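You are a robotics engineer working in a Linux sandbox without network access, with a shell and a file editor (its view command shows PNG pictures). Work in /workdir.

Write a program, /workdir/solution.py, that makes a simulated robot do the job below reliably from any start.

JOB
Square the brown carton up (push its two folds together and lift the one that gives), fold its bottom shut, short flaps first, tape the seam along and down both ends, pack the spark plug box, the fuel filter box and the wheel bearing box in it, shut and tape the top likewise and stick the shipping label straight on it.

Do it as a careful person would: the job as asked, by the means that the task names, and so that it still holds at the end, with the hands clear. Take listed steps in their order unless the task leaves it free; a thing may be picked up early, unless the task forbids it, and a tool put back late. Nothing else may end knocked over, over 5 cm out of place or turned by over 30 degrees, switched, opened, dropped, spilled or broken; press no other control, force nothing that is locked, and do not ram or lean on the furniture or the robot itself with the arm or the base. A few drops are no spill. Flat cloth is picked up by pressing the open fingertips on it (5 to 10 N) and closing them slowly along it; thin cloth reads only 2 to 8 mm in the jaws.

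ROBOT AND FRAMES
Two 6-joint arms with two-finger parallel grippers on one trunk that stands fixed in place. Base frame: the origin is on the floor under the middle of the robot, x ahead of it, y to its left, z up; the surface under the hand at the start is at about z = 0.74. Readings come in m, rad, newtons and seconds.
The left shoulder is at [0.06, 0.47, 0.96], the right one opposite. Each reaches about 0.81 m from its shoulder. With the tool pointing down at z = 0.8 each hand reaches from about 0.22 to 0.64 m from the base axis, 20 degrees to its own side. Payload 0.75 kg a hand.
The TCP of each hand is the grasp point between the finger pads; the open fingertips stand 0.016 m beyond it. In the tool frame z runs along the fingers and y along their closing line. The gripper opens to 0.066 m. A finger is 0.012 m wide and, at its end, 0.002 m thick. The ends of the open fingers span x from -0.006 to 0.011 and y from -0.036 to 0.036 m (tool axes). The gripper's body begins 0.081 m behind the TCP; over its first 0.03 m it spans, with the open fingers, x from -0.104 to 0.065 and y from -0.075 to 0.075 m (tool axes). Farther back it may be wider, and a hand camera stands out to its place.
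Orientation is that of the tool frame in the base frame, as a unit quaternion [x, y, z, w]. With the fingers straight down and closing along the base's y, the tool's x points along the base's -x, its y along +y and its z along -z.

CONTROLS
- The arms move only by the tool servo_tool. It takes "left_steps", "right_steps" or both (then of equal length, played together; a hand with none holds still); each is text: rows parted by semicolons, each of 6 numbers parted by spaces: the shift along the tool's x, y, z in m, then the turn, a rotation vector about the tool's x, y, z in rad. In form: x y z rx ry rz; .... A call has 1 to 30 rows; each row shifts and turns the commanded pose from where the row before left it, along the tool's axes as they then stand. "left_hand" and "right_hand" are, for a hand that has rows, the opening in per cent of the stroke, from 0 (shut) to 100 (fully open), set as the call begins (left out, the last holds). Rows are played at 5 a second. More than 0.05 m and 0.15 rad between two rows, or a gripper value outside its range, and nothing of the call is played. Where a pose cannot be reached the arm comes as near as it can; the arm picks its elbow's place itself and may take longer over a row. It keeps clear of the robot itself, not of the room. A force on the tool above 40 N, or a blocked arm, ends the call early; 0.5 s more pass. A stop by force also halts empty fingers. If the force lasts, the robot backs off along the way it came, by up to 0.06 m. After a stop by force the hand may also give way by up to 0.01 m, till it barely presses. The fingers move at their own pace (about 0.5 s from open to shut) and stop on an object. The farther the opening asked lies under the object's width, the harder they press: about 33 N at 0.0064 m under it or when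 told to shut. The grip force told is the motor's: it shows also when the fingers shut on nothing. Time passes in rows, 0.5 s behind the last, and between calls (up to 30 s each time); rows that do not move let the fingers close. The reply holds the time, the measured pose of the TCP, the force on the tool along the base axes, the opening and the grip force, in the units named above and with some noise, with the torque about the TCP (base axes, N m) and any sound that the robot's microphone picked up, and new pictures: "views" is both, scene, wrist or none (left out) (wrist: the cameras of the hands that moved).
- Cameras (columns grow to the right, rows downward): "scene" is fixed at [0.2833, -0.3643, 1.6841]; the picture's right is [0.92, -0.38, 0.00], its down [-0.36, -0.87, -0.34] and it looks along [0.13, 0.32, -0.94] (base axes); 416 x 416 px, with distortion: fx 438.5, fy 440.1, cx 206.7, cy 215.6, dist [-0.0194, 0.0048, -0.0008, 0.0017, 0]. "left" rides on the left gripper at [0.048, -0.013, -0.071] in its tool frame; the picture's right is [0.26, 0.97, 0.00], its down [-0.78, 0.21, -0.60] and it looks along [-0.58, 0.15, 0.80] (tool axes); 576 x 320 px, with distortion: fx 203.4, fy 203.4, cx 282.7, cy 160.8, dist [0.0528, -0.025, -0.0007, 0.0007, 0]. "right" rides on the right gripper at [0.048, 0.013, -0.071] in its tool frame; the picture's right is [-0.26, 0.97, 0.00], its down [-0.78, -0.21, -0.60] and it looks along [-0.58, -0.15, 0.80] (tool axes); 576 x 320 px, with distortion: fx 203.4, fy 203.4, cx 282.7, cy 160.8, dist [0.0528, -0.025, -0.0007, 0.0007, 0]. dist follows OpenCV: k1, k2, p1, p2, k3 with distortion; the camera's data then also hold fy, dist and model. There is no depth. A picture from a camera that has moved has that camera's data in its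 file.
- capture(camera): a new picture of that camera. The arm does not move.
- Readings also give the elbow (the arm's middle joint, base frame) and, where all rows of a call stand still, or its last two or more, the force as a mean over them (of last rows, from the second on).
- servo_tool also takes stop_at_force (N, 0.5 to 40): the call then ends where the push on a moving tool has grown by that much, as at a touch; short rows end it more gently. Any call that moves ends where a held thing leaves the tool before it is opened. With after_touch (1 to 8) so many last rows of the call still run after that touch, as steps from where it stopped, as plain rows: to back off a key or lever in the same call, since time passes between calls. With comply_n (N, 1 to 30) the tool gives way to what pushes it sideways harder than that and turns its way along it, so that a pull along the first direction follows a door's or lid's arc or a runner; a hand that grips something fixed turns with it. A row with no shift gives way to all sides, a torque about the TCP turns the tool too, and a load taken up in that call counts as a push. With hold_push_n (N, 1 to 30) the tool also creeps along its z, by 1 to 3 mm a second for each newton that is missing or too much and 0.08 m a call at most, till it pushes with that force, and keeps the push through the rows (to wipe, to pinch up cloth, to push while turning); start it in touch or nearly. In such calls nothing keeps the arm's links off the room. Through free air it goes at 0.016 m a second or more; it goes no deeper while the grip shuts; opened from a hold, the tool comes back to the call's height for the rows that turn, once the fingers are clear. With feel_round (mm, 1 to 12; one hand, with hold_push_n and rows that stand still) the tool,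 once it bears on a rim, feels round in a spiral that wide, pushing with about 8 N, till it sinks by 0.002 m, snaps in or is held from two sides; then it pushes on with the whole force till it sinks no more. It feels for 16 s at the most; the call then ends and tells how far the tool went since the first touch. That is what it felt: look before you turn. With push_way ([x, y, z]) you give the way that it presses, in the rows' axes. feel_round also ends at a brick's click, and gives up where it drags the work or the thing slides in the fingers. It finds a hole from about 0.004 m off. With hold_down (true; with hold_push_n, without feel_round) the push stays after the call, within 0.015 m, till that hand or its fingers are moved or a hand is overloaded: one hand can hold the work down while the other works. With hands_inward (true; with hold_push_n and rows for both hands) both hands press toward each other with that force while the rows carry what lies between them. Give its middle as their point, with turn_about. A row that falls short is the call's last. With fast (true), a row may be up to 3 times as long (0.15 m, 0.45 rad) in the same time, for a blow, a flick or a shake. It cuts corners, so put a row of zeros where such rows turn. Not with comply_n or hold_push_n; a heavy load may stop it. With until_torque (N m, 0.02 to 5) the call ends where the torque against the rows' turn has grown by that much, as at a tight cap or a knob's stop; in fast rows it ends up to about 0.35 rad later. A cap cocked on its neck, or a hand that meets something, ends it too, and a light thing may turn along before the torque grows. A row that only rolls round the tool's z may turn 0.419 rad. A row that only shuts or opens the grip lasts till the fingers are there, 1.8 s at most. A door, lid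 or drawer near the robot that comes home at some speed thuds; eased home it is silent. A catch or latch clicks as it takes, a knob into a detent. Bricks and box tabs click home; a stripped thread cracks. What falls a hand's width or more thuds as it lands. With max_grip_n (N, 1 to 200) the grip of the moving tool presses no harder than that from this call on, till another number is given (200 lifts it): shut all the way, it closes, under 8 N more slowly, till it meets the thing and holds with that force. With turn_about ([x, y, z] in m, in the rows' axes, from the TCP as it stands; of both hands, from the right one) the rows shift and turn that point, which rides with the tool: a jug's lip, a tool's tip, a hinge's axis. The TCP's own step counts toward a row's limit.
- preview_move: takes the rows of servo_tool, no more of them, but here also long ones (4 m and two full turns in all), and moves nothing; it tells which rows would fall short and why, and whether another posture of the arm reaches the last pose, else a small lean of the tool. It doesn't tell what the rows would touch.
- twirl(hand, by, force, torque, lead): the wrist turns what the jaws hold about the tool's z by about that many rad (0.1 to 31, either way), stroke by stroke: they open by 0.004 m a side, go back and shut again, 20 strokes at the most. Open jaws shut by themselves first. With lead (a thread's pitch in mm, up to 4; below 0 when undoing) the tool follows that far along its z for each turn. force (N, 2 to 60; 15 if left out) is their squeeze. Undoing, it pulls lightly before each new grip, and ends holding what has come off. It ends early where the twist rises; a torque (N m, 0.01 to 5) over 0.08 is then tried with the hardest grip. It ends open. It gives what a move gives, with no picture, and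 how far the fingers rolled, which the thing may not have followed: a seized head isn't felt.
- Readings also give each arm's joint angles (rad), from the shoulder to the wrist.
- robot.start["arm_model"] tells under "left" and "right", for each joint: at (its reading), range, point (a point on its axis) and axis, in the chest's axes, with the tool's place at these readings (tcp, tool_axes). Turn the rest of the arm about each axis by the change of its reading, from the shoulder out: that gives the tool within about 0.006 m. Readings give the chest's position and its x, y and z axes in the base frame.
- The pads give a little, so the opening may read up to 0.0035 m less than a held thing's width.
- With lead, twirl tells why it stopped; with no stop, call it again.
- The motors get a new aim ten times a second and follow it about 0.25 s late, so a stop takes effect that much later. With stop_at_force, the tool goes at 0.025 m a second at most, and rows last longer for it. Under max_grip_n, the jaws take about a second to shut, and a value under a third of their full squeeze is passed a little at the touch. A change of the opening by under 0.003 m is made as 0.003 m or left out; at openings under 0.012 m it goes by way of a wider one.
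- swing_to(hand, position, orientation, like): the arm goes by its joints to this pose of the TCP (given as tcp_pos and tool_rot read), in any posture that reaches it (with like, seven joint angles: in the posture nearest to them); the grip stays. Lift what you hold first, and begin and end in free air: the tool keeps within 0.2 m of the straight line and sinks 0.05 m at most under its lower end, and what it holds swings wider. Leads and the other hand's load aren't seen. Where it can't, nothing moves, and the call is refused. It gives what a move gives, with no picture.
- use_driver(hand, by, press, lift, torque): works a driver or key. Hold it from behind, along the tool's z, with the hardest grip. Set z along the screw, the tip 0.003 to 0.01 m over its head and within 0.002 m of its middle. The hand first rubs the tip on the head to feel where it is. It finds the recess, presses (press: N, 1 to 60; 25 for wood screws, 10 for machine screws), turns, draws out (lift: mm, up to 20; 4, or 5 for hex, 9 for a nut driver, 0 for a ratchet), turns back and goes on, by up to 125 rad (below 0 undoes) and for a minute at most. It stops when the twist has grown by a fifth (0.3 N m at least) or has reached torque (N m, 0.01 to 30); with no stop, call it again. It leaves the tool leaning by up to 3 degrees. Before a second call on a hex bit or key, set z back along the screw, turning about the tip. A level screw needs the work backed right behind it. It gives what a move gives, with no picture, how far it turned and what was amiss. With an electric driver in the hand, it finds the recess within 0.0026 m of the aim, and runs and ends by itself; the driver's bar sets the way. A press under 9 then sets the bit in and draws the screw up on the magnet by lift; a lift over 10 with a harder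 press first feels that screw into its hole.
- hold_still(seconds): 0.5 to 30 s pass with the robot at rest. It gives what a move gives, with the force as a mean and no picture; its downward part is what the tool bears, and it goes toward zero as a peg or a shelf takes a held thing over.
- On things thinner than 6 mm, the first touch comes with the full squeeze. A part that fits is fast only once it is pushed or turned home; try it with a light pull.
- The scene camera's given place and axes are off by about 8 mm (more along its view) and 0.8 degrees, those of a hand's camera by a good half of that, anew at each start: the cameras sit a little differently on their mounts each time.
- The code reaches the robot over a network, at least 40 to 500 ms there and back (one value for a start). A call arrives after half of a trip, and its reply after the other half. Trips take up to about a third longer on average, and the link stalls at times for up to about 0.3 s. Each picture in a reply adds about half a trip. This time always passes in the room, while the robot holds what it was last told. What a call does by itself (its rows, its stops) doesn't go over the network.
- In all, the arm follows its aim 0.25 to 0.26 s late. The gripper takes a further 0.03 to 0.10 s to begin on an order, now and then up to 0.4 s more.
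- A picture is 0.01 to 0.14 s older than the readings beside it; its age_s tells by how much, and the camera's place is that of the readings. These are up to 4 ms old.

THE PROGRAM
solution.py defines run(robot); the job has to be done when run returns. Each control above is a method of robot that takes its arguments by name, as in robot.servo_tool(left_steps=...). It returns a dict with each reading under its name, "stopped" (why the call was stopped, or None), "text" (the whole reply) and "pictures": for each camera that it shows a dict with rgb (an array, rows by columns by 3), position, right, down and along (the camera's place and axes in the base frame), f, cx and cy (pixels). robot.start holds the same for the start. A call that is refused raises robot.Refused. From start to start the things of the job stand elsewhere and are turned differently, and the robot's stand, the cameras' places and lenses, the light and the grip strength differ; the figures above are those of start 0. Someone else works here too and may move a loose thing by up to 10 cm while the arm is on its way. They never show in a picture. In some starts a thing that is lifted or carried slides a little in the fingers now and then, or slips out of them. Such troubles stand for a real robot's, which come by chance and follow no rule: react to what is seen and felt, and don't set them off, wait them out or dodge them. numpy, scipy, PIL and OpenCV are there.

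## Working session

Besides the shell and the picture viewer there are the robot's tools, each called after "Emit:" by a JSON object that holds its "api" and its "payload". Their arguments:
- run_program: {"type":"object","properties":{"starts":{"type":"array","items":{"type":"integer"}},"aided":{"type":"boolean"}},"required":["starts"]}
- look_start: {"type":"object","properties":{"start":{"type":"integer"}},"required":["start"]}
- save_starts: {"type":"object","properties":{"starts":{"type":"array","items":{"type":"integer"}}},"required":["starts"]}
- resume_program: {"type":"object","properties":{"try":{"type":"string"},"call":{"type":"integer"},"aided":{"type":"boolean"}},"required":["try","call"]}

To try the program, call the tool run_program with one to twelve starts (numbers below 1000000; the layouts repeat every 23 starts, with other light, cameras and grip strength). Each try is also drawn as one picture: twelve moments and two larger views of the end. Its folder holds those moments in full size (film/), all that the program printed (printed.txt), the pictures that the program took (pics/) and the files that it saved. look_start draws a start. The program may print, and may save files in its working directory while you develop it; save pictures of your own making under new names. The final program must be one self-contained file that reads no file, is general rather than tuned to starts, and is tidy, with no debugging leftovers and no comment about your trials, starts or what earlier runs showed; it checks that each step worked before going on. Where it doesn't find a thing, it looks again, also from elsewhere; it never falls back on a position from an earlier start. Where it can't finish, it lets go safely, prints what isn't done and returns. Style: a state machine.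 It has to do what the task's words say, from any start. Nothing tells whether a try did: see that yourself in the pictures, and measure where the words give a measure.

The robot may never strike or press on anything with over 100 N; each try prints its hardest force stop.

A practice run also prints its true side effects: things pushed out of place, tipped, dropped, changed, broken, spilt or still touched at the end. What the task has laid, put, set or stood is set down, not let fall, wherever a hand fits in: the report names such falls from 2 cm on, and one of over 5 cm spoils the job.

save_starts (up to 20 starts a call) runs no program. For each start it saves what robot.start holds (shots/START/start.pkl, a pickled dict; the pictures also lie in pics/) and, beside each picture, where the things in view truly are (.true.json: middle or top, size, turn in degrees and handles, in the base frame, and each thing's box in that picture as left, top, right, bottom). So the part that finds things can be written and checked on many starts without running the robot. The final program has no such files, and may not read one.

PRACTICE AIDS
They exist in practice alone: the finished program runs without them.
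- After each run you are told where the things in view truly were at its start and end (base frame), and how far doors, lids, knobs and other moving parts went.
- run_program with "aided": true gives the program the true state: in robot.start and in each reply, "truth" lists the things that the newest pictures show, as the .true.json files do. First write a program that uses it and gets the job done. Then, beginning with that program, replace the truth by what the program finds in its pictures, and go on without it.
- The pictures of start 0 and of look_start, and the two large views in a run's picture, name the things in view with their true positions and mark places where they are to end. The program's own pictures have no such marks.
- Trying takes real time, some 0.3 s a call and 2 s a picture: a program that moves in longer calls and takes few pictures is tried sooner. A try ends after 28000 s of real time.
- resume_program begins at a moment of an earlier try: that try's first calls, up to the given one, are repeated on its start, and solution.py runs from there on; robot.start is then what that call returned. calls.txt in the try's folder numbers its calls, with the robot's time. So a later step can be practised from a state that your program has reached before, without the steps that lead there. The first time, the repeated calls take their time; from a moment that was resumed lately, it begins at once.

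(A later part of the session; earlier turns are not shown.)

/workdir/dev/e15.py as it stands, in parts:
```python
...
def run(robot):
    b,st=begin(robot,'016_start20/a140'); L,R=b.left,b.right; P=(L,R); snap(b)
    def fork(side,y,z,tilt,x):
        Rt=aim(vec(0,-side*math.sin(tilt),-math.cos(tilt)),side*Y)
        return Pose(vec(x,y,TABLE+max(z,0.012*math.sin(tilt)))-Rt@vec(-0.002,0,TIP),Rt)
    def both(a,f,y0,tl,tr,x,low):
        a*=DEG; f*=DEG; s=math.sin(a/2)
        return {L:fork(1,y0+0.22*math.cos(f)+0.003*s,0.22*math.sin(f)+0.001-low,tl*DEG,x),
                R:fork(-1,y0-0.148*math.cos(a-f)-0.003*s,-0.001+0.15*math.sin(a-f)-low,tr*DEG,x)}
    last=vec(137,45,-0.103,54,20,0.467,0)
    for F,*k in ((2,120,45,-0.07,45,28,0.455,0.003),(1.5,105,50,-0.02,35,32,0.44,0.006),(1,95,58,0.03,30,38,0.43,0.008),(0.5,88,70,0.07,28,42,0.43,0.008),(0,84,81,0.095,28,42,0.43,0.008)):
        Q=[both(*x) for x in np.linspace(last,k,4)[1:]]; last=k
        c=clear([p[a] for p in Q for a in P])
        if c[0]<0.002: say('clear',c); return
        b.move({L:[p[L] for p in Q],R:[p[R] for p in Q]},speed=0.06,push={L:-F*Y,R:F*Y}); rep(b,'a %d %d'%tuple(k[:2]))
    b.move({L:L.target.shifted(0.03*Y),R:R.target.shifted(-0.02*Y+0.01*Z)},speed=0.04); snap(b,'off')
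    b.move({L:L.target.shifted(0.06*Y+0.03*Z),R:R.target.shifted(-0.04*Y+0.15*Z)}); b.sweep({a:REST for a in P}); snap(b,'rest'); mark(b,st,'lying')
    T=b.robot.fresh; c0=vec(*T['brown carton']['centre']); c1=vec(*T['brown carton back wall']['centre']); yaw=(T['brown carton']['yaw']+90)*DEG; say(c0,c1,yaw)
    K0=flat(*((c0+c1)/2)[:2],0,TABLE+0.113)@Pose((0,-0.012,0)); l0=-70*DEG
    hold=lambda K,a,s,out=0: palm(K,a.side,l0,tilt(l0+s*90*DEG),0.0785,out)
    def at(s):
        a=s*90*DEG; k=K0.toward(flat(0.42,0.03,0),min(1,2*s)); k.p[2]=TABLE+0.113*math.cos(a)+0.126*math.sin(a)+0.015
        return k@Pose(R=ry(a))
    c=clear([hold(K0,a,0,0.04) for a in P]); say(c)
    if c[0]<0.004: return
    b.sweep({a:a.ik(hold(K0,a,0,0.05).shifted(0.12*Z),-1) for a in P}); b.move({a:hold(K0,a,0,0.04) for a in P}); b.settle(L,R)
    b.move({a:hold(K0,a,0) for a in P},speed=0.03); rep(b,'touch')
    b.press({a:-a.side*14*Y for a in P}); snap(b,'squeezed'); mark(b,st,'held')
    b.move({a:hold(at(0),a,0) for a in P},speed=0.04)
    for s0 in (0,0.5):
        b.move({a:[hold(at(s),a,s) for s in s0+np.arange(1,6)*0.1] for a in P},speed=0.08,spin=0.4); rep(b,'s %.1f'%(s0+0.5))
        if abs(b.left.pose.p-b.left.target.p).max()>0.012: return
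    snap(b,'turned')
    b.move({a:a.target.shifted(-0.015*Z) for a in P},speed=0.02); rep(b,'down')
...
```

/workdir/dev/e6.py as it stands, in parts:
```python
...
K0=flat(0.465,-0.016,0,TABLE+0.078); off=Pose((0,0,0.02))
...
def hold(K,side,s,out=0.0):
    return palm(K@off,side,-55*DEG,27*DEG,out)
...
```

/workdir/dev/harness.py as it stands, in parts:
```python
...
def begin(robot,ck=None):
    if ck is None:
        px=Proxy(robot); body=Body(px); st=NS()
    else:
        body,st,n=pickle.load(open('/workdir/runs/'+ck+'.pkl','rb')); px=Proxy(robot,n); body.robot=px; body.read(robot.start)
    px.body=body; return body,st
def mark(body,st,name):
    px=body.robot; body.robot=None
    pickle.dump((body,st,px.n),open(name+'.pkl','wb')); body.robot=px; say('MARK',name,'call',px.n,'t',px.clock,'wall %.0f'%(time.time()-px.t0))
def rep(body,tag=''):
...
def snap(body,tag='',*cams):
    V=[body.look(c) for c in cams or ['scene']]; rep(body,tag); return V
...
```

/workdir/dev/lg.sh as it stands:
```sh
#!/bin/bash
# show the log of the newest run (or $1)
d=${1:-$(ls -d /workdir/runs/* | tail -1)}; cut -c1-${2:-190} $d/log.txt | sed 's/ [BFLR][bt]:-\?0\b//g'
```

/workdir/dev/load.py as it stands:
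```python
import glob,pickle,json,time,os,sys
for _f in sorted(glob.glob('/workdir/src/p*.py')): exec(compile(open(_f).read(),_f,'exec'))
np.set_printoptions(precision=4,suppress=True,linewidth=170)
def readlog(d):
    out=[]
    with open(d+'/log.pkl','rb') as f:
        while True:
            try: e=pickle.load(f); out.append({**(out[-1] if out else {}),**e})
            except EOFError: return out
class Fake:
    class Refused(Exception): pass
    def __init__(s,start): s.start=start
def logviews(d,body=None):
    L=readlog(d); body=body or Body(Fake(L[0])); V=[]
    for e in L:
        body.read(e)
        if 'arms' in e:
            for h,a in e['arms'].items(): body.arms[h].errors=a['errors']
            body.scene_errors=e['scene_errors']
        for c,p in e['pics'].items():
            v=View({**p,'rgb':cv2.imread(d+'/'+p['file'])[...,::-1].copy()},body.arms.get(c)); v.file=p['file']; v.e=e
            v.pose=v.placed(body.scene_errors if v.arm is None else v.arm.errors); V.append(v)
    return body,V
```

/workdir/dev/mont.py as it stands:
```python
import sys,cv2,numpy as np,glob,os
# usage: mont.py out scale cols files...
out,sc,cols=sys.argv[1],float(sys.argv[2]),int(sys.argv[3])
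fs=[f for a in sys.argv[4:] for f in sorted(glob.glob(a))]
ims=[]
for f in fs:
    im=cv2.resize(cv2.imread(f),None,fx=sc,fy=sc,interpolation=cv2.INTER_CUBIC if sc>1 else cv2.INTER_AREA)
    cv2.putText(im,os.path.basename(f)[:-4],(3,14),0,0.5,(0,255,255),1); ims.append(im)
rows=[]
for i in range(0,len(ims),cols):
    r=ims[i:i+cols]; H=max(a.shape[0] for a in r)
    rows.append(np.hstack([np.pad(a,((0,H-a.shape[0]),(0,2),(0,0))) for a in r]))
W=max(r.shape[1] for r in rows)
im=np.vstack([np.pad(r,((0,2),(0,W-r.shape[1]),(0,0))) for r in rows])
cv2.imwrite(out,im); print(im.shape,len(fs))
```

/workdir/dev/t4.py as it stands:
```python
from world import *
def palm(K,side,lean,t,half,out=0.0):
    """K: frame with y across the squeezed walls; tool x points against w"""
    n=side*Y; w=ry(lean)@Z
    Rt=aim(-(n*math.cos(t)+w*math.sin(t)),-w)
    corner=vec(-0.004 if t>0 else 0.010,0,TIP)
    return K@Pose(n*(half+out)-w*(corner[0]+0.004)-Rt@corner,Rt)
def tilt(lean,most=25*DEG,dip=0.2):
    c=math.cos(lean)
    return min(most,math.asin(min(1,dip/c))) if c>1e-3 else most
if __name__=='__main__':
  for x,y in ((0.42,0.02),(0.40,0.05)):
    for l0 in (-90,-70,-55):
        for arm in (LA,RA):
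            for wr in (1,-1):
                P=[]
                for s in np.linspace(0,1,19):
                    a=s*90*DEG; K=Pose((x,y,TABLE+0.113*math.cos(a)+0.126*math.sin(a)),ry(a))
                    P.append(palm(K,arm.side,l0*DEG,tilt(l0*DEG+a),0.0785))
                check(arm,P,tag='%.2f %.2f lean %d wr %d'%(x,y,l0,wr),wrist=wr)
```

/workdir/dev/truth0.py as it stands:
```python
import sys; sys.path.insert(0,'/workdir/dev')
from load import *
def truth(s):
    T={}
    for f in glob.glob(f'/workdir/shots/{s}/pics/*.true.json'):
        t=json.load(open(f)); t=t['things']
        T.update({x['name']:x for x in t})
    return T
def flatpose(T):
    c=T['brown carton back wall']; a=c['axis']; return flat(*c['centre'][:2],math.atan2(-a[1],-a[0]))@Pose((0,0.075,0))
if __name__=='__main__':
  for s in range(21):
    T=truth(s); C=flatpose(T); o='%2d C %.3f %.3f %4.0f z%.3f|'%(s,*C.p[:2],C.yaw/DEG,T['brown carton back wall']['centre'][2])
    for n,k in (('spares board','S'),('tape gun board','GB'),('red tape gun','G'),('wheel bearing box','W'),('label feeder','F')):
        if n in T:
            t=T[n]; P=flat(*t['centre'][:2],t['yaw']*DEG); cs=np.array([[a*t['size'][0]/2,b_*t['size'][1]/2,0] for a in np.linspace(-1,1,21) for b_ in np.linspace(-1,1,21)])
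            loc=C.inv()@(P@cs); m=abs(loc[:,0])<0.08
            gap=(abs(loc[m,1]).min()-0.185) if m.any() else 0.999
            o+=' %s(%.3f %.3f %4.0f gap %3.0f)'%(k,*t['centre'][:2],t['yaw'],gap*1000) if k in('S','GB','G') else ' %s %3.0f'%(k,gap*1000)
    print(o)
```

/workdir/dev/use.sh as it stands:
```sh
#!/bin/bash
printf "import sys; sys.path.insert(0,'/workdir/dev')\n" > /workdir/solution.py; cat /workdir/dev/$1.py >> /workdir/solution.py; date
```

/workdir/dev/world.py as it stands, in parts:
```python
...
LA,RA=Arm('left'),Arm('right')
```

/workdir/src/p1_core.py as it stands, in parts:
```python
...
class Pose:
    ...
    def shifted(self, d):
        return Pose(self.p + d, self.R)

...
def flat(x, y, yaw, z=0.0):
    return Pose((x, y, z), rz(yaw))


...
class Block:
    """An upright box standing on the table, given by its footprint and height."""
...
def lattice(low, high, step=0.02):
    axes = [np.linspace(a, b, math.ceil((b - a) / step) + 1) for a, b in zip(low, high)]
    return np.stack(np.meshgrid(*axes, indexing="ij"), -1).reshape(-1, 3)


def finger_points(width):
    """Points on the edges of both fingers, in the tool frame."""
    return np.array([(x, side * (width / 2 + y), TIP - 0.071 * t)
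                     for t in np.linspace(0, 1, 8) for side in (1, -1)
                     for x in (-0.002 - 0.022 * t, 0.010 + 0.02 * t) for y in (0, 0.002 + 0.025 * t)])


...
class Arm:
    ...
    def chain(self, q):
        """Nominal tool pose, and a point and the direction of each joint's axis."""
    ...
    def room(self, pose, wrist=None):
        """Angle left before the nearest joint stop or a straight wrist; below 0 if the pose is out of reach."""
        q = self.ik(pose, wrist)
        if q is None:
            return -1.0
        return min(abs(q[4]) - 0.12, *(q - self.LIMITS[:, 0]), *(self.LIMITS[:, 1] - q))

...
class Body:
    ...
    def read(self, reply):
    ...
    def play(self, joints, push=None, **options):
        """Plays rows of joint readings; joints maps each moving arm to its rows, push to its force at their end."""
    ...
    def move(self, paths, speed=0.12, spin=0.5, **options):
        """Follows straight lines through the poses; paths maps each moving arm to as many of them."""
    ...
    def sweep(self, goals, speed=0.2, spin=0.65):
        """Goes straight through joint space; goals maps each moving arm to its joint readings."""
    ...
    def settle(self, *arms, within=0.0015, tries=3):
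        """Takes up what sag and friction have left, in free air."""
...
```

Emit:
{"api": "resume_program", "payload": {"try": "016_start20", "call": 87, "aided": true}}

```text
start 20: the program ran to its end; ended at 132 s after 5 calls; force stops 0; side effects: pk carton is still touched; pk carton back is still touched; pk carton left is still touched; picture: runs/039_start20/film.png
truly, at the start (base frame, m): brown carton middle [0.465, 0.105, 0.742], turned -90.0 degrees; spark plug box middle [0.355, -0.325, 0.759], turned -90.0 degrees; brown carton inside top [0.42, 0.105, 0.818], turned -90.0 degrees; fuel filter box middle [0.43, -0.35, 0.763], turned -90.0 degrees; wheel bearing box middle [0.435, -0.24, 0.758], turned -90.0 degrees; shipping label middle [0.56, -0.315, 0.821], turned -90.0 degrees; spares board middle [0.48, -0.295, 0.743], turned -90.0 degrees; label feeder middle [0.586, -0.315, 0.783], turned -90.0 degrees; brown carton left bottom flap middle [0.38, 0.14, 0.748], turned to 0.0 degrees (shut 90.0, open 0.0); brown carton front bottom flap middle [0.376, 0.105, 0.742], turned to 0.0 degrees (shut 90.0, open 0.0); brown carton left wall middle [0.465, 0.14, 0.748], turned to 2.0 degrees (shut 90.0, open 0.0); brown carton back bottom flap middle [0.376, -0.045, 0.751], turned to 0.0 degrees (shut 90.0, open 0.0); brown carton back wall middle [0.465, -0.045, 0.751], turned to 178.0 degrees (shut 90.0, open 0.0); brown carton right bottom flap middle [0.38, -0.08, 0.744], turned to -0.0 degrees (shut 90.0, open 0.0); brown carton left top flap middle [0.55, 0.14, 0.748], turned to 0.0 degrees (shut 90.0, open 0.0); brown carton front top flap middle [0.554, 0.105, 0.742], turned to 0.0 degrees (shut 90.0, open 0.0)
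truly, at the end (base frame, m): brown carton middle [0.432, 0.107, 0.844], turned -90.0 degrees; brown carton inside top [0.388, 0.035, 0.873], turned -90.0 degrees; brown carton left wall middle [0.433, 0.076, 0.971], turned to 85.3 degrees (shut 90.0, open 0.0); brown carton right wall middle [0.433, -0.009, 0.764], turned to 85.3 degrees (shut 90.0, open 0.0); brown carton back wall middle [0.433, -0.04, 0.891], turned to 94.7 degrees (shut 90.0, open 0.0); brown carton left bottom flap middle [0.348, 0.075, 0.971], turned to 0.0 degrees (shut 90.0, open 0.0); brown carton left top flap middle [0.518, 0.077, 0.971], turned to 0.0 degrees (shut 90.0, open 0.0); brown carton right bottom flap middle [0.348, -0.01, 0.764], turned to -0.0 degrees (shut 90.0, open 0.0); brown carton right top flap middle [0.518, -0.009, 0.764], turned to -0.0 degrees (shut 90.0, open 0.0); brown carton back bottom flap middle [0.345, -0.04, 0.891], turned to 0.0 degrees (shut 90.0, open 0.0); brown carton back top flap middle [0.522, -0.039, 0.891], turned to 0.0 degrees (shut 90.0, open 0.0); brown carton front bottom flap middle [0.344, 0.106, 0.844], turned to 0.1 degrees (shut 90.0, open 0.0); brown carton front top flap middle [0.521, 0.107, 0.844], turned to 0.1 degrees (shut 90.0, open 0.0); red tape gun middle [0.479, 0.34, 0.775], turned 0.0 degrees; tape gun board middle [0.48, 0.34, 0.743], turned -90.0 degrees; carton leaflet middle [0.785, -0.03, 0.873], turned -90.0 degrees
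truly, parts that move: brown carton left bottom flap turns from 90 (shut) to 0 (open) degrees: 0 at the start, 0 to 0 on the way, 0 at the end; brown carton front bottom flap turns from 90 (shut) to 0 (open) degrees: 0 at the start, 0 to 0.1 on the way, 0.1 at the end; brown carton left wall turns from 90 (shut) to 0 (open) degrees: 2 at the start, 2 to 135 on the way, 85.3 at the end; brown carton back bottom flap turns from 90 (shut) to 0 (open) degrees: 0 at the start, 0 to 0 on the way, 0 at the end; brown carton back wall turns from 90 (shut) to 0 (open) degrees: 178 at the start, 45 to 178 on the way, 94.7 at the end; brown carton right bottom flap turns from 90 (shut) to 0 (open) degrees: -0 at the start, -0 to -0 on the way, -0 at the end; brown carton left top flap turns from 90 (shut) to 0 (open) degrees: 0 at the start, 0 to 0 on the way, 0 at the end; brown carton front top flap turns from 90 (shut) to 0 (open) degrees: 0 at the start, 0 to 0.1 on the way, 0.1 at the end
```

```bash
cd /workdir && dev/lg.sh "" 200
```

```text
88  l e[3, 4, 0] F[-12, 14, 4] w66 r e[2, -5, -2] F[13, 3, -1] w66 |  Bw:45 Lw:135 Rw:135 C[0.468, -0.019, 0.82] y-90 t46
89 a 120 45 l e[-1, -2, 0] F[11, -4, -4] w66 r e[-1, 2, 0] F[12, 7, -2] w66 |  Bw:60 Lw:120 Rw:120 C[0.454, 0.007, 0.819] y-90 t45
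90 a 105 50 l e[-1, -1, 0] F[11, -5, -1] w66 r e[0, 1, 4] F[4, 1, 3] w66 |  Bw:76 Lw:104 Rw:104 C[0.44, 0.049, 0.823] y-90 t48
91 a 95 58 l e[0, 0, -1] F[9, -4, -2] w66 r e[0, -1, 0] F[2, -2, 5] w66 |  Bw:87 Lw:93 Rw:93 C[0.431, 0.086, 0.831] y-90 t55
92 a 88 70 l e[1, 0, 4] F[0, 2, -4] w66 r e[2, -2, 0] F[-7, -9, 5] w66 |  Bw:95 Lw:85 Rw:85 C[0.432, 0.106, 0.844] y-90 t67
clear (np.float64(0.0), 'table')
```

```bash
cd /workdir && sed -i 's/max(z,0.012\*math.sin(tilt)))/max(z,0.003+0.012*math.sin(tilt)))/' dev/e15.py && dev/use.sh e15
```

```text
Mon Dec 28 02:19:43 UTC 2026
```

Emit:
{"api": "resume_program", "payload": {"try": "016_start20", "call": 87, "aided": true}}

```text
start 20: the program ran to its end; ended at 142 s after 11 calls; force stops 0; side effects: none; picture: runs/040_start20/film.png
truly, at the start (base frame, m): brown carton middle [0.465, 0.105, 0.742], turned -90.0 degrees; spark plug box middle [0.355, -0.325, 0.759], turned -90.0 degrees; brown carton inside top [0.42, 0.105, 0.818], turned -90.0 degrees; fuel filter box middle [0.43, -0.35, 0.763], turned -90.0 degrees; wheel bearing box middle [0.435, -0.24, 0.758], turned -90.0 degrees; shipping label middle [0.56, -0.315, 0.821], turned -90.0 degrees; spares board middle [0.48, -0.295, 0.743], turned -90.0 degrees; label feeder middle [0.586, -0.315, 0.783], turned -90.0 degrees; brown carton left bottom flap middle [0.38, 0.14, 0.748], turned to 0.0 degrees (shut 90.0, open 0.0); brown carton front bottom flap middle [0.376, 0.105, 0.742], turned to 0.0 degrees (shut 90.0, open 0.0); brown carton left wall middle [0.465, 0.14, 0.748], turned to 2.0 degrees (shut 90.0, open 0.0); brown carton back bottom flap middle [0.376, -0.045, 0.751], turned to 0.0 degrees (shut 90.0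, open 0.0); brown carton back wall middle [0.465, -0.045, 0.751], turned to 178.0 degrees (shut 90.0, open 0.0); brown carton right bottom flap middle [0.38, -0.08, 0.744], turned to -0.0 degrees (shut 90.0, open 0.0); brown carton left top flap middle [0.55, 0.14, 0.748], turned to 0.0 degrees (shut 90.0, open 0.0); brown carton front top flap middle [0.554, 0.105, 0.742], turned to 0.0 degrees (shut 90.0, open 0.0)
truly, at the end (base frame, m): brown carton middle [0.433, 0.116, 0.849], turned -90.0 degrees; spark plug box middle [0.355, -0.325, 0.759], turned -90.0 degrees; brown carton inside top [0.389, 0.042, 0.87], turned -90.0 degrees; fuel filter box middle [0.43, -0.35, 0.763], turned -90.0 degrees; wheel bearing box middle [0.435, -0.24, 0.758], turned -90.0 degrees; shipping label middle [0.56, -0.315, 0.821], turned -90.0 degrees; red tape gun middle [0.479, 0.34, 0.775], turned 0.0 degrees; tape gun board middle [0.48, 0.34, 0.743], turned -90.0 degrees; spares board middle [0.48, -0.295, 0.743], turned -90.0 degrees
truly, parts that move: brown carton left bottom flap turns from 90 (shut) to 0 (open) degrees: 0 at the start, 0 to 0 on the way, 0 at the end; brown carton front bottom flap turns from 90 (shut) to 0 (open) degrees: 0 at the start, 0 to 0.1 on the way, 0.1 at the end; brown carton left wall turns from 90 (shut) to 0 (open) degrees: 2 at the start, 2 to 135 on the way, 74.3 at the end; brown carton back bottom flap turns from 90 (shut) to 0 (open) degrees: 0 at the start, 0 to 0 on the way, 0 at the end; brown carton back wall turns from 90 (shut) to 0 (open) degrees: 178 at the start, 45 to 178 on the way, 105.7 at the end; brown carton right bottom flap turns from 90 (shut) to 0 (open) degrees: -0 at the start, -0 to 0.1 on the way, 0.1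 at the end; brown carton left top flap turns from 90 (shut) to 0 (open) degrees: 0 at the start, 0 to 0 on the way, 0 at the end; brown carton front top flap turns from 90 (shut) to 0 (open) degrees: 0 at the start, 0 to 0.1 on the way, 0.1 at the end
```

```bash
cd /workdir && dev/lg.sh "" 200
```

```text
88  l e[3, 4, 0] F[-12, 14, 4] w66 r e[2, -5, -2] F[13, 3, -1] w66 |  Bw:45 Lw:135 Rw:135 C[0.468, -0.019, 0.82] y-90 t46
89 a 120 45 l e[-1, -1, 0] F[9, -4, -5] w66 r e[-1, 2, 0] F[12, 7, -2] w66 |  Bw:60 Lw:120 Rw:120 C[0.454, 0.008, 0.819] y-90 t45
90 a 105 50 l e[0, 1, 0] F[10, -5, -2] w66 r e[0, 1, 4] F[3, 0, 3] w66 |  Bw:76 Lw:104 Rw:104 C[0.44, 0.05, 0.823] y-89 t48
91 a 95 58 l e[0, 1, 0] F[8, -4, -2] w66 r e[0, -1, 0] F[2, -2, 5] w66 |  Bw:87 Lw:93 Rw:93 C[0.431, 0.086, 0.831] y-90 t55
92 a 88 70 l e[1, 1, 4] F[0, 3, -4] w66 r e[2, -2, 0] F[-7, -8, 4] w66 |  Bw:94 Lw:86 Rw:86 C[0.432, 0.107, 0.844] y-90 t68
93 a 84 81 l e[2, 0, 6] F[-9, 7, 2] w66 r e[2, -4, -1] F[-8, -11, 4] w66 |  Bw:95 Lw:85 Rw:85 C[0.433, 0.109, 0.85] y-90 t78
95 off l e[0, -1, 2] F[11, -7, -1] w66 r e[-2, 0, 0] F[8, 6, -7] w66 |  Bw:106 Lw:74 Rw:74 C[0.433, 0.116, 0.849] y-90 t74
98 rest l e[0, -2, 0] F[8, 1, 4] w66 r e[2, 0, -2] F[7, -1, 3] w66 |  C[0.433, 0.116, 0.849] y-90 t74
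MARK lying call 98 t 141.7 wall 25
Traceback (most recent call last):
  File "/workdir/dev/harness.py", line 48, in run
    try: f(robot)
         ~^^^^^^^
  File "solution.py", line 23, in run
    T=b.robot.fresh; c0=vec(*T['brown carton']['centre']); c1=vec(*T['brown carton back wall']['centre']); yaw=(T['brown carton']['yaw']+90)*DEG; say(c0,c1,yaw)
                                                                   ~^^^^^^^^^^^^^^^^^^^^^^^^^^
KeyError: 'brown carton back wall'
```

```bash
cd /workdir && python3 - <<'EOF'
s=open('dev/e15.py').read()
head=s[:s.index("    b,st=begin")]
tail=s[s.index("    K0=flat"):].replace("K0=flat(*((c0+c1)/2)[:2],0,TABLE+0.113)@Pose((0,-0.012,0))","K0=flat(0.433,0.02,0,TABLE+0.113)").replace("hold(K0,a,0,0.04) for a in P}); b.settle","hold(K0,a,0,0.045) for a in P}); b.settle")
open('dev/e16.py','w').write(head+"    b,st=begin(robot,'040_start20/lying'); L,R=b.left,b.right; P=(L,R); snap(b)\n"+tail)
EOF
dev/use.sh e16
```

```text
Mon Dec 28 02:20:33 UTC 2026
```

Emit:
{"api": "resume_program", "payload": {"try": "040_start20", "call": 98, "aided": true}}

```text
start 20: the program ran to its end; ended at 179 s after 19 calls; force stops 0; side effects: none; picture: runs/041_start20/film.png
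truly, at the start (base frame, m): brown carton middle [0.465, 0.105, 0.742], turned -90.0 degrees; spark plug box middle [0.355, -0.325, 0.759], turned -90.0 degrees; brown carton inside top [0.42, 0.105, 0.818], turned -90.0 degrees; fuel filter box middle [0.43, -0.35, 0.763], turned -90.0 degrees; wheel bearing box middle [0.435, -0.24, 0.758], turned -90.0 degrees; shipping label middle [0.56, -0.315, 0.821], turned -90.0 degrees; spares board middle [0.48, -0.295, 0.743], turned -90.0 degrees; label feeder middle [0.586, -0.315, 0.783], turned -90.0 degrees; brown carton left bottom flap middle [0.38, 0.14, 0.748], turned to 0.0 degrees (shut 90.0, open 0.0); brown carton front bottom flap middle [0.376, 0.105, 0.742], turned to 0.0 degrees (shut 90.0, open 0.0); brown carton left wall middle [0.465, 0.14, 0.748], turned to 2.0 degrees (shut 90.0, open 0.0); brown carton back bottom flap middle [0.376, -0.045, 0.751], turned to 0.0 degrees (shut 90.0, open 0.0); brown carton back wall middle [0.465, -0.045, 0.751], turned to 178.0 degrees (shut 90.0, open 0.0); brown carton right bottom flap middle [0.38, -0.08, 0.744], turned to -0.0 degrees (shut 90.0, open 0.0); brown carton left top flap middle [0.55, 0.14, 0.748], turned to 0.0 degrees (shut 90.0, open 0.0); brown carton front top flap middle [0.554, 0.105, 0.742], turned to 0.0 degrees (shut 90.0, open 0.0)
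truly, at the end (base frame, m): brown carton middle [0.419, 0.104, 0.866], turned -180.0 degrees; spark plug box middle [0.355, -0.325, 0.759], turned -90.0 degrees; brown carton inside top [0.42, 0.027, 0.911], turned -180.0 degrees; fuel filter box middle [0.43, -0.35, 0.763], turned -90.0 degrees; wheel bearing box middle [0.435, -0.24, 0.758], turned -90.0 degrees; red tape gun middle [0.479, 0.34, 0.775], turned 0.0 degrees; tape gun board middle [0.48, 0.34, 0.743], turned -90.0 degrees; spares board middle [0.48, -0.295, 0.743], turned -90.0 degrees
truly, parts that move: brown carton left bottom flap turns from 90 (shut) to 0 (open) degrees: 0 at the start, 0 to 0 on the way, 0 at the end; brown carton front bottom flap turns from 90 (shut) to 0 (open) degrees: 0 at the start, 0 to 0.1 on the way, 0.1 at the end; brown carton left wall turns from 90 (shut) to 0 (open) degrees: 2 at the start, 2 to 135 on the way, 90.2 at the end; brown carton back bottom flap turns from 90 (shut) to 0 (open) degrees: 0 at the start, 0 to 0 on the way, 0 at the end; brown carton back wall turns from 90 (shut) to 0 (open) degrees: 178 at the start, 45 to 178 on the way, 89.8 at the end; brown carton right bottom flap turns from 90 (shut) to 0 (open) degrees: -0 at the start, -0 to 0.1 on the way, 0.1 at the end; brown carton left top flap turns from 90 (shut) to 0 (open) degrees: 0 at the start, 0 to 0 on the way, 0 at the end; brown carton front top flap turns from 90 (shut) to 0 (open) degrees: 0 at the start, 0 to 0.1 on the way, 0.1 at the end
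```

```bash
cd /workdir && dev/lg.sh "" 200; d=$(ls -d runs/* | tail -1); python3 dev/mont.py v/a.png 0.8 5 "$d/p*scene.png"
```

```text
99  l e[0, -1, 0] F[7, 2, 4] w66 r e[1, -1, -1] F[6, -1, 1] w66 |  C[0.433, 0.116, 0.849] y-90 t74
(np.float64(0.025125812922024596), 'blue')
103 touch l e[1, 1, -1] F[-6, 7, 6] w66 r e[1, -1, 0] F[-6, -8, 5] w66 |  Bw:95 Lw:85 Rw:85 C[0.434, 0.095, 0.853] y-90 t85
105 squeezed l e[-1, -3, -1] F[-5, 18, 8] w66 r e[0, 2, 0] F[-8, -20, 7] w66 |  Bw:90 Lw:90 Rw:90 C[0.432, 0.094, 0.853] y87 t90
MARK held call 105 t 154.7 wall 11
107 s 0.5 l e[-2, -2, -3] F[-3, 13, -7] w66 r e[-1, 3, 2] F[-5, -14, -2] w66 |  Bw:88 Lw:92 Rw:92 C[0.416, 0.105, 0.923] y180 t90
108 s 1.0 l e[-2, -3, -1] F[-10, 15, 4] w66 r e[-1, 2, 0] F[-8, -15, 4] w66 |  Bw:89 Lw:91 Rw:91 C[0.416, 0.104, 0.882] y-180 t89
109 turned l e[-2, -3, -1] F[-10, 15, 4] w66 r e[-1, 2, 0] F[-8, -15, 4] w66 |  Bw:89 Lw:91 Rw:91 C[0.416, 0.104, 0.882] y-180 t89
110 down l e[-1, -3, 0] F[-9, 16, 5] w66 r e[-1, 2, 1] F[-9, -17, 4] w66 |  Bw:89 Lw:91 Rw:91 C[0.416, 0.104, 0.866] y-180 t89
113 off l e[0, -1, 0] F[9, -4, -7] w66 r e[0, 0, 1] F[8, 5, -8] w66 |  Bw:90 Lw:90 Rw:90 C[0.419, 0.104, 0.866] y-180 t90
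117 rest l e[1, -2, 0] F[8, 1, 4] w66 r e[0, -1, -1] F[8, 0, 3] w66 |  C[0.419, 0.104, 0.866] y-180 t90
MARK up call 117 t 178.2 wall 38
(670, 1675, 3) 6
```

View /workdir/v/a.png

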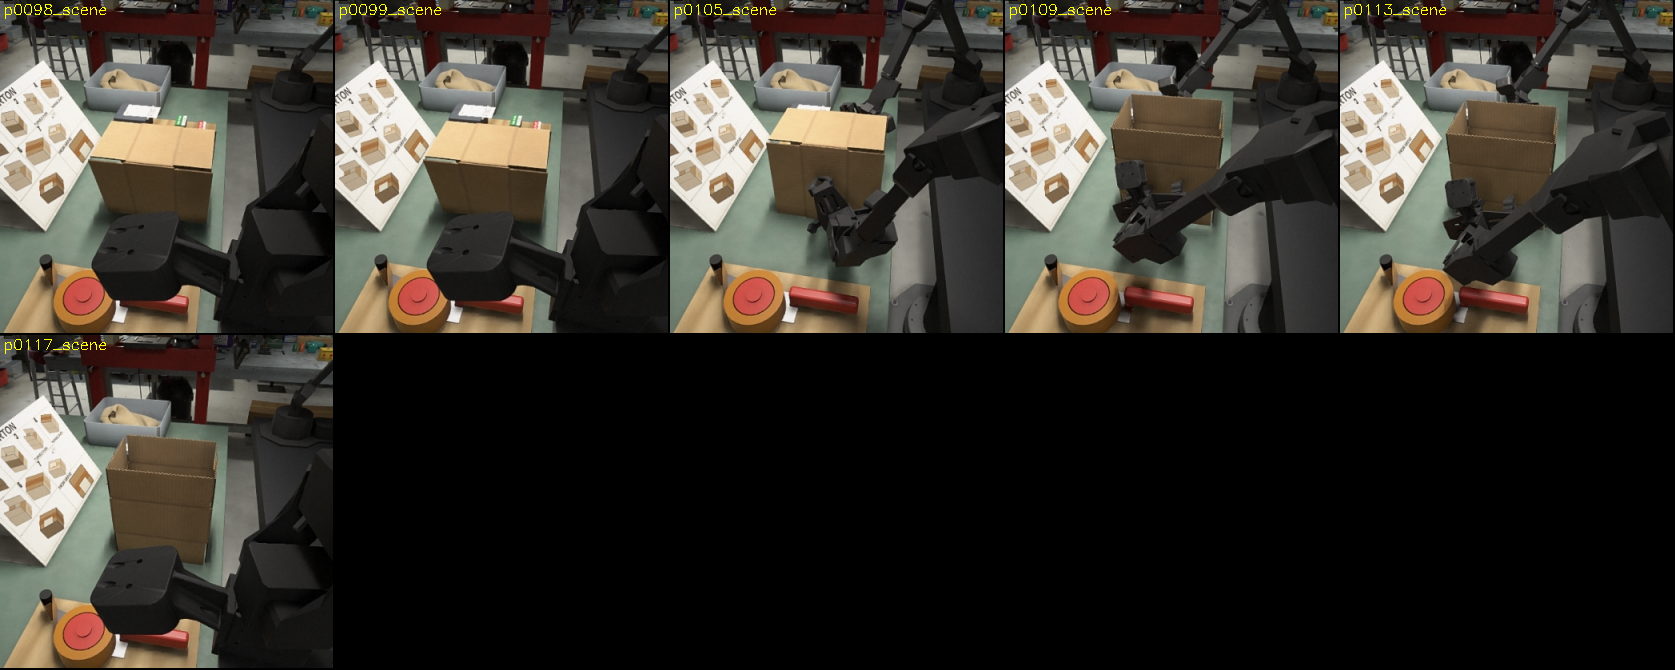

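```bash
cd /workdir
cat > dev/geo.py <<'EOF'
from world import *
from scipy.spatial import cKDTree
class Box:
    def __init__(s,frame,half): s.frame=frame; s.half=vec(*half)
    distance=Block.distance
def panels(K,up=(0,0,0,0),down=(0,0)):
    """K at wall centre; up: near,far,left,right flap angles (deg); down: short,long"""
    o={}
    for n,yaw,d,w,h,a,a2 in (('near',180,0.11,0.075,0.0475,up[0],down[0]),('far',0,0.11,0.075,0.0475,up[1],down[0]),('left',90,0.075,0.11,0.051,up[2],down[1]),('right',-90,0.075,0.11,0.051,up[3],down[1])):
        F=K@Pose(R=rz(yaw*DEG))
        o[n+'W']=Box(F@Pose((d+0.00175,0,0)),(0.00175,w,h))
        o[n+'F']=Box(F@Pose((d,0,h),ry(-a*DEG))@Pose((0.00175,0,0.0375)),(0.00175,w-0.003,0.0375))
        o[n+'D']=Box(F@Pose((d,0,-h),ry(a2*DEG))@Pose((0.00175,0,-0.0375)),(0.00175,w-0.003,0.0375))
    return o
def dense(lo,hi): return lattice(lo,hi,0.006)
CAM=vec(0.052,0,-0.078)
def shell(P,lo,hi): 
    P=dense(lo,hi); return P[((abs(P-lo)<1e-6)|(abs(P-hi)<1e-6)).any(1)]
BODY=np.vstack([shell(0,(-0.03,-0.075,-0.105),(0.03,0.075,-0.075)),shell(0,(0.04,-0.027,-0.09),(0.064,0.027,-0.066)),shell(0,(-0.11,-0.022,-0.14),(-0.06,0.022,-0.09)),shell(0,(-0.033,-0.033,-0.23),(0.033,0.033,-0.105))])
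def limb(arm,pose,wrist):
    q=arm.ik(pose,wrist); _,p,_=arm.chain(q); return np.linspace(p[2],p[3],16)
def near(obs,P):
    d,k=min((b.distance(P).min(),k) for k,b in obs.items()); return '%s %.0f'%(k,d*1000)
def apart(PL,PR,wl=STROKE,wr=STROKE,bl=1,br=1,extra=None):
    A=PL@np.vstack([BODY,finger_points(wl)]); B=PR@np.vstack([BODY,finger_points(wr)])
    if extra is not None: A=np.vstack([A,extra])
    d=cKDTree(A).query(B)[0].min()
    try:
        a,b=limb(LA,PL,bl),limb(RA,PR,br)
        d=min(d,cKDTree(A).query(b)[0].min()-0.035,cKDTree(B).query(a)[0].min()-0.035,cKDTree(a).query(b)[0].min()-0.07)
    except Exception: pass
    return d
def poke(K,side,p,tau,beta):
    R=aim(vec(math.tan(beta*DEG),-side*math.tan(tau*DEG),-1),side*Y)
    return K@Pose(p-R@vec(0.004,0,TIP),R)
SHORT=[(-0.035,0.11,0,35),(-0.035,0.05,0,35),(0.012,0.048,0,32),(0.032,0.035,0,28),(0.032,0.0,0.015,22),(0.028,-0.012,0.022,20),(0.025,-0.026,0.028,18)]
def short(K,side,d,h,y,tau):
    return poke(K,side,vec(side*(0.11-d),-side*y,0.0475+h),tau,15 if side>0 else 5)
if __name__=='__main__':
    K=flat(0.419,0.027,0,0.866)
    for k in SHORT:
        a=max(0,math.degrees(math.atan2(k[0],k[1]))); O=panels(K,(a,a,0,0)); P={s:short(K,s,*k) for s in (1,-1)}
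        print(k,'a %.0f'%a,[(near(O,P[r.side]@BODY),near({n:O[n] for n in ('leftF','rightF')},P[r.side]@finger_points(0)),round(r.room(P[r.side])/DEG)) for r in (LA,RA)],'apart %.0f'%(1000*apart(P[1],P[-1],0,0)))
EOF
cd dev && python3 geo.py
```

```text
(-0.035, 0.11, 0, 35) a 0 [('leftF 60', 'leftF 64', -57), ('rightF 70', 'rightF 72', 44)] apart 136
(-0.035, 0.05, 0, 35) a 0 [('leftF 8', 'leftF 15', 22), ('rightF 21', 'rightF 26', 34)] apart 136
(0.012, 0.048, 0, 32) a 14 [('leftF 8', 'leftF 18', 33), ('rightF 14', 'rightF 22', 41)] apart 56
(0.032, 0.035, 0, 28) a 42 [('leftF 1', 'leftF 19', 35), ('rightF 5', 'rightF 19', 44)] apart 33
(0.032, 0.0, 0.015, 22) a 90 [('leftF -1', 'leftF 40', 28), ('rightF -1', 'rightF 39', 36)] apart 2
(0.028, -0.012, 0.022, 20) a 113 [('leftF 5', 'rightF 48', 24), ('rightF 4', 'leftF 48', 34)] apart 1
(0.025, -0.026, 0.028, 18) a 136 [('rightF 11', 'rightF 41', 20), ('rightF 13', 'leftF 42', 31)] apart 1
```

```bash
cd /workdir && python3 - <<'EOF'
s=open('dev/geo.py').read()
s=s.replace("def poke(K,side,p,tau,beta):\n    R=aim(vec(math.tan(beta*DEG),-side*math.tan(tau*DEG),-1),side*Y)","def poke(K,side,p,tau,beta,skew=0):\n    R=aim(vec(math.tan(beta*DEG),-side*math.tan(tau*DEG),-1),rz(skew*DEG)@(side*Y))")
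s=s.replace("tau,15 if side>0 else 5)","tau,8 if side>0 else 22,-15)")
s=s.replace("(-0.035,0.11,0,35),(-0.035,0.05,0,35),(0.012,0.048,0,32),(0.032,0.035,0,28),(0.032,0.0,0.015,22),(0.028,-0.012,0.022,20),(0.025,-0.026,0.028,18)","(-0.025,0.10,0,42),(-0.025,0.055,0,33),(0.012,0.052,0,29),(0.03,0.04,0.006,26),(0.028,0.0,0.022,21),(0.026,-0.012,0.026,19),(0.024,-0.026,0.028,18)")
open('dev/geo.py','w').write(s)
EOF
cd dev && python3 geo.py; cd .. ; cat > dev/e17.py <<'EOF'
from harness import *
from geo import short,SHORT
@guarded
def run(robot):
    b,st=begin(robot,'041_start20/up'); L,R=b.left,b.right; P=(L,R)
    K=flat(0.419,0.027,0,0.866)
    b.play({a:[a.goal]*3 for a in P},left_hand=0,right_hand=0)
    b.sweep({a:a.ik(short(K,a.side,*SHORT[0]).shifted(0.12*a.side*Y+0.04*Z)) for a in P})
    b.move({a:[short(K,a.side,*k) for k in SHORT[:2]] for a in P}); b.settle(*P); snap(b,'beside')
    for i in range(2,5):
        b.move({a:short(K,a.side,*SHORT[i]) for a in P},speed=0.04); rep(b,'k%d'%i)
    snap(b,'90'); mark(b,st,'s90')
    b.move({a:short(K,a.side,0.03,0.06,0.006,26) for a in P},speed=0.04); rep(b,'back')
    b.move({a:short(K,a.side,*SHORT[4]) for a in P},speed=0.04)
    for i in range(5,7):
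        b.move({a:short(K,a.side,*SHORT[i]) for a in P},speed=0.03); rep(b,'k%d'%i)
    snap(b,'135')
    b.move({a:[short(K,a.side,*SHORT[4]),short(K,a.side,0.03,0.05,0.006,26),short(K,a.side,0.02,0.10,0,42)] for a in P},speed=0.05); snap(b,'out'); mark(b,st,'short')
EOF
dev/use.sh e17
```

```text
(-0.025, 0.1, 0, 42) a 0 [('leftF 50', 'leftF 48', 17), ('rightF 58', 'rightF 58', 24)] apart 156
(-0.025, 0.055, 0, 33) a 0 [('leftF 20', 'leftF 18', 12), ('nearF 39', 'rightF 37', 29)] apart 154
(0.012, 0.052, 0, 29) a 13 [('leftF 19', 'leftF 21', 27), ('rightF 21', 'rightF 28', 34)] apart 84
(0.03, 0.04, 0.006, 26) a 37 [('leftF 9', 'leftF 22', 28), ('rightF 6', 'rightF 27', 38)] apart 56
(0.028, 0.0, 0.022, 21) a 90 [('leftF -1', 'leftF 42', 20), ('rightF 0', 'rightF 43', 39)] apart 27
(0.026, -0.012, 0.026, 19) a 115 [('leftF 5', 'rightF 40', 16), ('rightF 7', 'leftF 40', 37)] apart 31
(0.024, -0.026, 0.028, 18) a 137 [('leftF 9', 'rightF 36', 14), ('rightF 10', 'leftF 38', 35)] apart 36
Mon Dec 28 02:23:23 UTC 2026
```

Emit:
{"api": "resume_program", "payload": {"try": "041_start20", "call": 117, "aided": true}}

```text
start 20: the program ran to its end; ended at 208 s after 18 calls; force stops 0; side effects: none; picture: runs/042_start20/film.png
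truly, at the start (base frame, m): brown carton middle [0.465, 0.105, 0.742], turned -90.0 degrees; spark plug box middle [0.355, -0.325, 0.759], turned -90.0 degrees; brown carton inside top [0.42, 0.105, 0.818], turned -90.0 degrees; fuel filter box middle [0.43, -0.35, 0.763], turned -90.0 degrees; wheel bearing box middle [0.435, -0.24, 0.758], turned -90.0 degrees; shipping label middle [0.56, -0.315, 0.821], turned -90.0 degrees; spares board middle [0.48, -0.295, 0.743], turned -90.0 degrees; label feeder middle [0.586, -0.315, 0.783], turned -90.0 degrees; brown carton left bottom flap middle [0.38, 0.14, 0.748], turned to 0.0 degrees (shut 90.0, open 0.0); brown carton front bottom flap middle [0.376, 0.105, 0.742], turned to 0.0 degrees (shut 90.0, open 0.0); brown carton left wall middle [0.465, 0.14, 0.748], turned to 2.0 degrees (shut 90.0, open 0.0); brown carton back bottom flap middle [0.376, -0.045, 0.751], turned to 0.0 degrees (shut 90.0, open 0.0); brown carton back wall middle [0.465, -0.045, 0.751], turned to 178.0 degrees (shut 90.0, open 0.0); brown carton right bottom flap middle [0.38, -0.08, 0.744], turned to -0.0 degrees (shut 90.0, open 0.0); brown carton left top flap middle [0.55, 0.14, 0.748], turned to 0.0 degrees (shut 90.0, open 0.0); brown carton front top flap middle [0.554, 0.105, 0.742], turned to 0.0 degrees (shut 90.0, open 0.0)
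truly, at the end (base frame, m): brown carton middle [0.406, 0.106, 0.866], turned -179.0 degrees; brown carton inside top [0.408, 0.03, 0.911], turned -179.0 degrees; shipping label middle [0.56, -0.315, 0.821], turned -90.0 degrees; brown carton left bottom flap middle [0.486, 0.033, 0.937], turned to 51.7 degrees (shut 90.0, open 0.0); brown carton right bottom flap middle [0.326, 0.026, 0.93], turned to 63.1 degrees (shut 90.0, open 0.0); brown carton back bottom flap middle [0.401, -0.048, 0.955], turned to -1.5 degrees (shut 90.0, open 0.0); brown carton front bottom flap middle [0.406, 0.107, 0.955], turned to -0.2 degrees (shut 90.0, open 0.0); brown carton left wall middle [0.516, 0.032, 0.866], turned to 86.8 degrees (shut 90.0, open 0.0); brown carton right wall middle [0.292, 0.027, 0.866], turned to 86.8 degrees (shut 90.0, open 0.0); brown carton back wall middle [0.401, -0.047, 0.866], turned to 93.2 degrees (shut 90.0, open 0.0); brown carton left top flap middle [0.516, 0.032, 0.782], turned to 0.0 degrees (shut 90.0, open 0.0); brown carton right top flap middle [0.292, 0.027, 0.782], turned to 0.1 degrees (shut 90.0, open 0.0); brown carton front top flap middle [0.406, 0.107, 0.778], turned to -0.8 degrees (shut 90.0, open 0.0); carton leaflet middle [0.785, -0.03, 0.873], turned -90.0 degrees; red tape gun middle [0.479, 0.34, 0.775], turned 0.0 degrees; tape gun board middle [0.48, 0.34, 0.743], turned -90.0 degrees
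truly, parts that move: brown carton left bottom flap turns from 90 (shut) to 0 (open) degrees: 0 at the start, 0 to 101.8 on the way, 51.7 at the end; brown carton front bottom flap turns from 90 (shut) to 0 (open) degrees: 0 at the start, -0.2 to 0.1 on the way, -0.2 at the end; brown carton left wall turns from 90 (shut) to 0 (open) degrees: 2 at the start, 2 to 92 on the way, 86.8 at the end; brown carton back bottom flap turns from 90 (shut) to 0 (open) degrees: 0 at the start, -1.6 to 0 on the way, -1.5 at the end; brown carton back wall turns from 90 (shut) to 0 (open) degrees: 178 at the start, 88 to 178 on the way, 93.2 at the end; brown carton right bottom flap turns from 90 (shut) to 0 (open) degrees: -0 at the start, -0 to 120.9 on the way, 63.1 at the end; brown carton left top flap turns from 90 (shut) to 0 (open) degrees: 0 at the start, 0 to 0 on the way, 0 at the end; brown carton front top flap turns from 90 (shut) to 0 (open) degrees: 0 at the start, -2.2 to 1.9 on the way, -0.8 at the end
```

```bash
cd /workdir && dev/lg.sh "" 200; d=$(ls -d runs/* | tail -1); python3 dev/mont.py v/a.png 0.8 5 "$d/p*scene.png"
```

```text
124 beside l e[0, 0, -2] F[6, -5, -3] w0 r e[0, 1, 0] F[-4, -8, -2] w0 |  Bw:90 Lw:90 C[0.419, 0.104, 0.866] y-180 t90
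125 k2 l e[4, 5, -1] F[22, -13, 2] w0 r e[-8, 4, 0] F[-11, -10, 0] w0 |  Bw:90 Ft:1 Lb:18 Lw:90 Rb:13 C[0.416, 0.106, 0.866] y-179 t90
126 k3 l e[6, 6, 4] F[20, -11, 4] w0 r e[-7, 5, 4] F[-9, -10, 0] w0 |  Bw:89 Ft:1 Lb:36 Lw:91 Rb:30 C[0.423, 0.105, 0.866] y178 t90
127 k4 l e[5, 4, 13] F[-12, 15, 4] w0 r e[5, 1, 11] F[-4, -14, 4] w0 |  Bw:89 Ft:2 Lb:65 Lw:91 Rb:75 C[0.423, 0.107, 0.866] y178 t90
128 90 l e[5, 4, 13] F[-12, 15, 4] w0 r e[5, 1, 11] F[-4, -14, 4] w0 |  Bw:89 Ft:1 Lb:66 Lw:91 Rb:75 Rw:91 C[0.423, 0.107, 0.866] y178 t90
MARK s90 call 128 t 195.3 wall 16
129 back l e[-2, 1, -2] F[14, -13, 2] w0 r e[1, 0, -1] F[6, 10, -1] w0 |  Bw:94 Ft:1 Lb:32 Lw:86 Rb:37 Rw:86 C[0.421, 0.105, 0.866] y180 t90
131 k5 l e[5, 3, 20] F[-12, 15, 7] w0 r e[7, -1, 6] F[-3, -15, 4] w0 |  Bb:-2 Bw:93 Ft:2 Lb:61 Lw:87 Rb:100 Rw:87 C[0.419, 0.107, 0.866] y178 t90
132 k6 l e[3, -1, 23] F[-13, 15, 8] w0 r e[6, 1, 7] F[-2, -13, 4] w0 |  Bb:-2 Bt:3 Bw:92 Ft:-2 Lb:94 Lw:88 Rb:121 Rw:88 C[0.419, 0.103, 0.866] y178 t90
133 135 l e[3, -1, 23] F[-13, 15, 8] w0 r e[6, 1, 7] F[-2, -13, 4] w0 |  Bb:-2 Bt:3 Bw:92 Ft:-2 Lb:102 Lw:88 Rb:121 Rw:88 C[0.419, 0.103, 0.866] y178 t90
135 out l e[-1, 1, -3] F[17, -11, 3] w0 r e[1, 1, 0] F[6, 11, 2] w0 |  Bb:-2 Bt:1 Bw:93 Ft:-1 Lb:52 Lw:87 Rb:63 Rw:87 C[0.406, 0.106, 0.866] y-179 t90
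MARK short call 135 t 207.1 wall 31
(335, 1675, 3) 5
```

View /workdir/v/a.png

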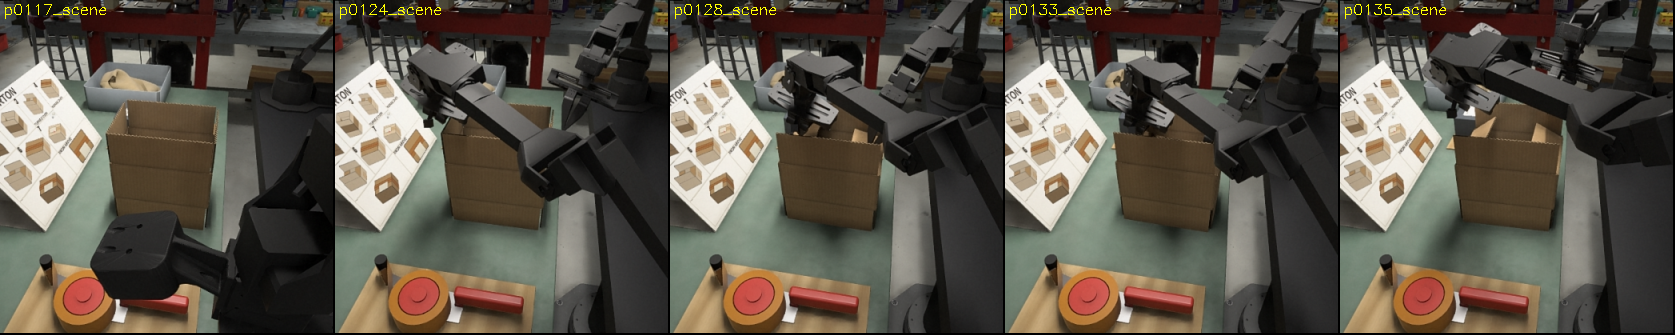

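```bash
cd /workdir && python3 - <<'EOF'
s=open('dev/geo.py').read()
s=s[:s.index('def poke')]+'''def poke(K,side,p,tau,beta):
    R=aim(vec(math.tan(beta*DEG),-side*math.tan(tau*DEG),-1),-side*X)
    return K@Pose(p-R@vec(-0.002,0,TIP),R)
SHORT=[(-0.02,0.10,0,42,10),(-0.02,0.055,0.005,32,8),(0.02,0.052,0.015,28,8),(0.04,0.04,0.03,25,8),(0.04,0.0,0.045,20,8),(0.03,-0.02,0.047,18,8),(0.018,-0.028,0.047,18,8),(0.008,-0.028,0.047,18,8)]
def short(K,side,d,h,y,tau,beta):
    return poke(K,side,vec(side*(0.11-d),-side*y,0.0475+h),tau,beta if side>0 else 0)
if __name__=='__main__':
    K=flat(0.419,0.027,0,0.866)
    for k in SHORT:
        a=max(0,math.degrees(math.atan2(k[0],k[1]))); O=panels(K,(a,a,0,0)); P={s:short(K,s,*k) for s in (1,-1)}
        print(k,'a %.0f'%a,[(near(O,P[r.side]@BODY),near({n:O[n] for n in ('leftF','rightF')},P[r.side]@finger_points(0)),round(r.room(P[r.side])/DEG)) for r in (LA,RA)],'apart %.0f'%(1000*apart(P[1],P[-1],0,0)))
'''
open('dev/geo.py','w').write(s)
EOF
cd dev && python3 geo.py
```

```text
(-0.02, 0.1, 0, 42, 10) a 0 [('leftF 50', 'leftF 52', 26), ('rightF 54', 'rightF 53', 36)] apart 134
(-0.02, 0.055, 0.005, 32, 8) a 0 [('leftF 22', 'leftF 29', 15), ('rightF 27', 'rightF 30', 43)] apart 122
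(0.02, 0.052, 0.015, 28, 8) a 21 [('leftF 19', 'leftF 40', 26), ('rightF 24', 'rightF 40', 42)] apart 37
(0.04, 0.04, 0.03, 25, 8) a 45 [('leftF 8', 'rightF 43', 25), ('rightF 12', 'leftF 43', 34)] apart 2
(0.04, 0.0, 0.045, 20, 8) a 90 [('leftF 11', 'rightF 27', 17), ('rightF 11', 'leftF 28', 26)] apart 1
(0.03, -0.02, 0.047, 18, 8) a 124 [('rightF 1', 'rightF 23', 8), ('leftF 6', 'leftF 24', 25)] apart 15
(0.018, -0.028, 0.047, 18, 8) a 147 [('rightF 0', 'rightF 23', -57), ('leftF 0', 'leftF 24', 26)] apart 39
(0.008, -0.028, 0.047, 18, 8) a 164 [('rightF 0', 'rightF 23', -57), ('leftF 0', 'leftF 24', 27)] apart 59
```

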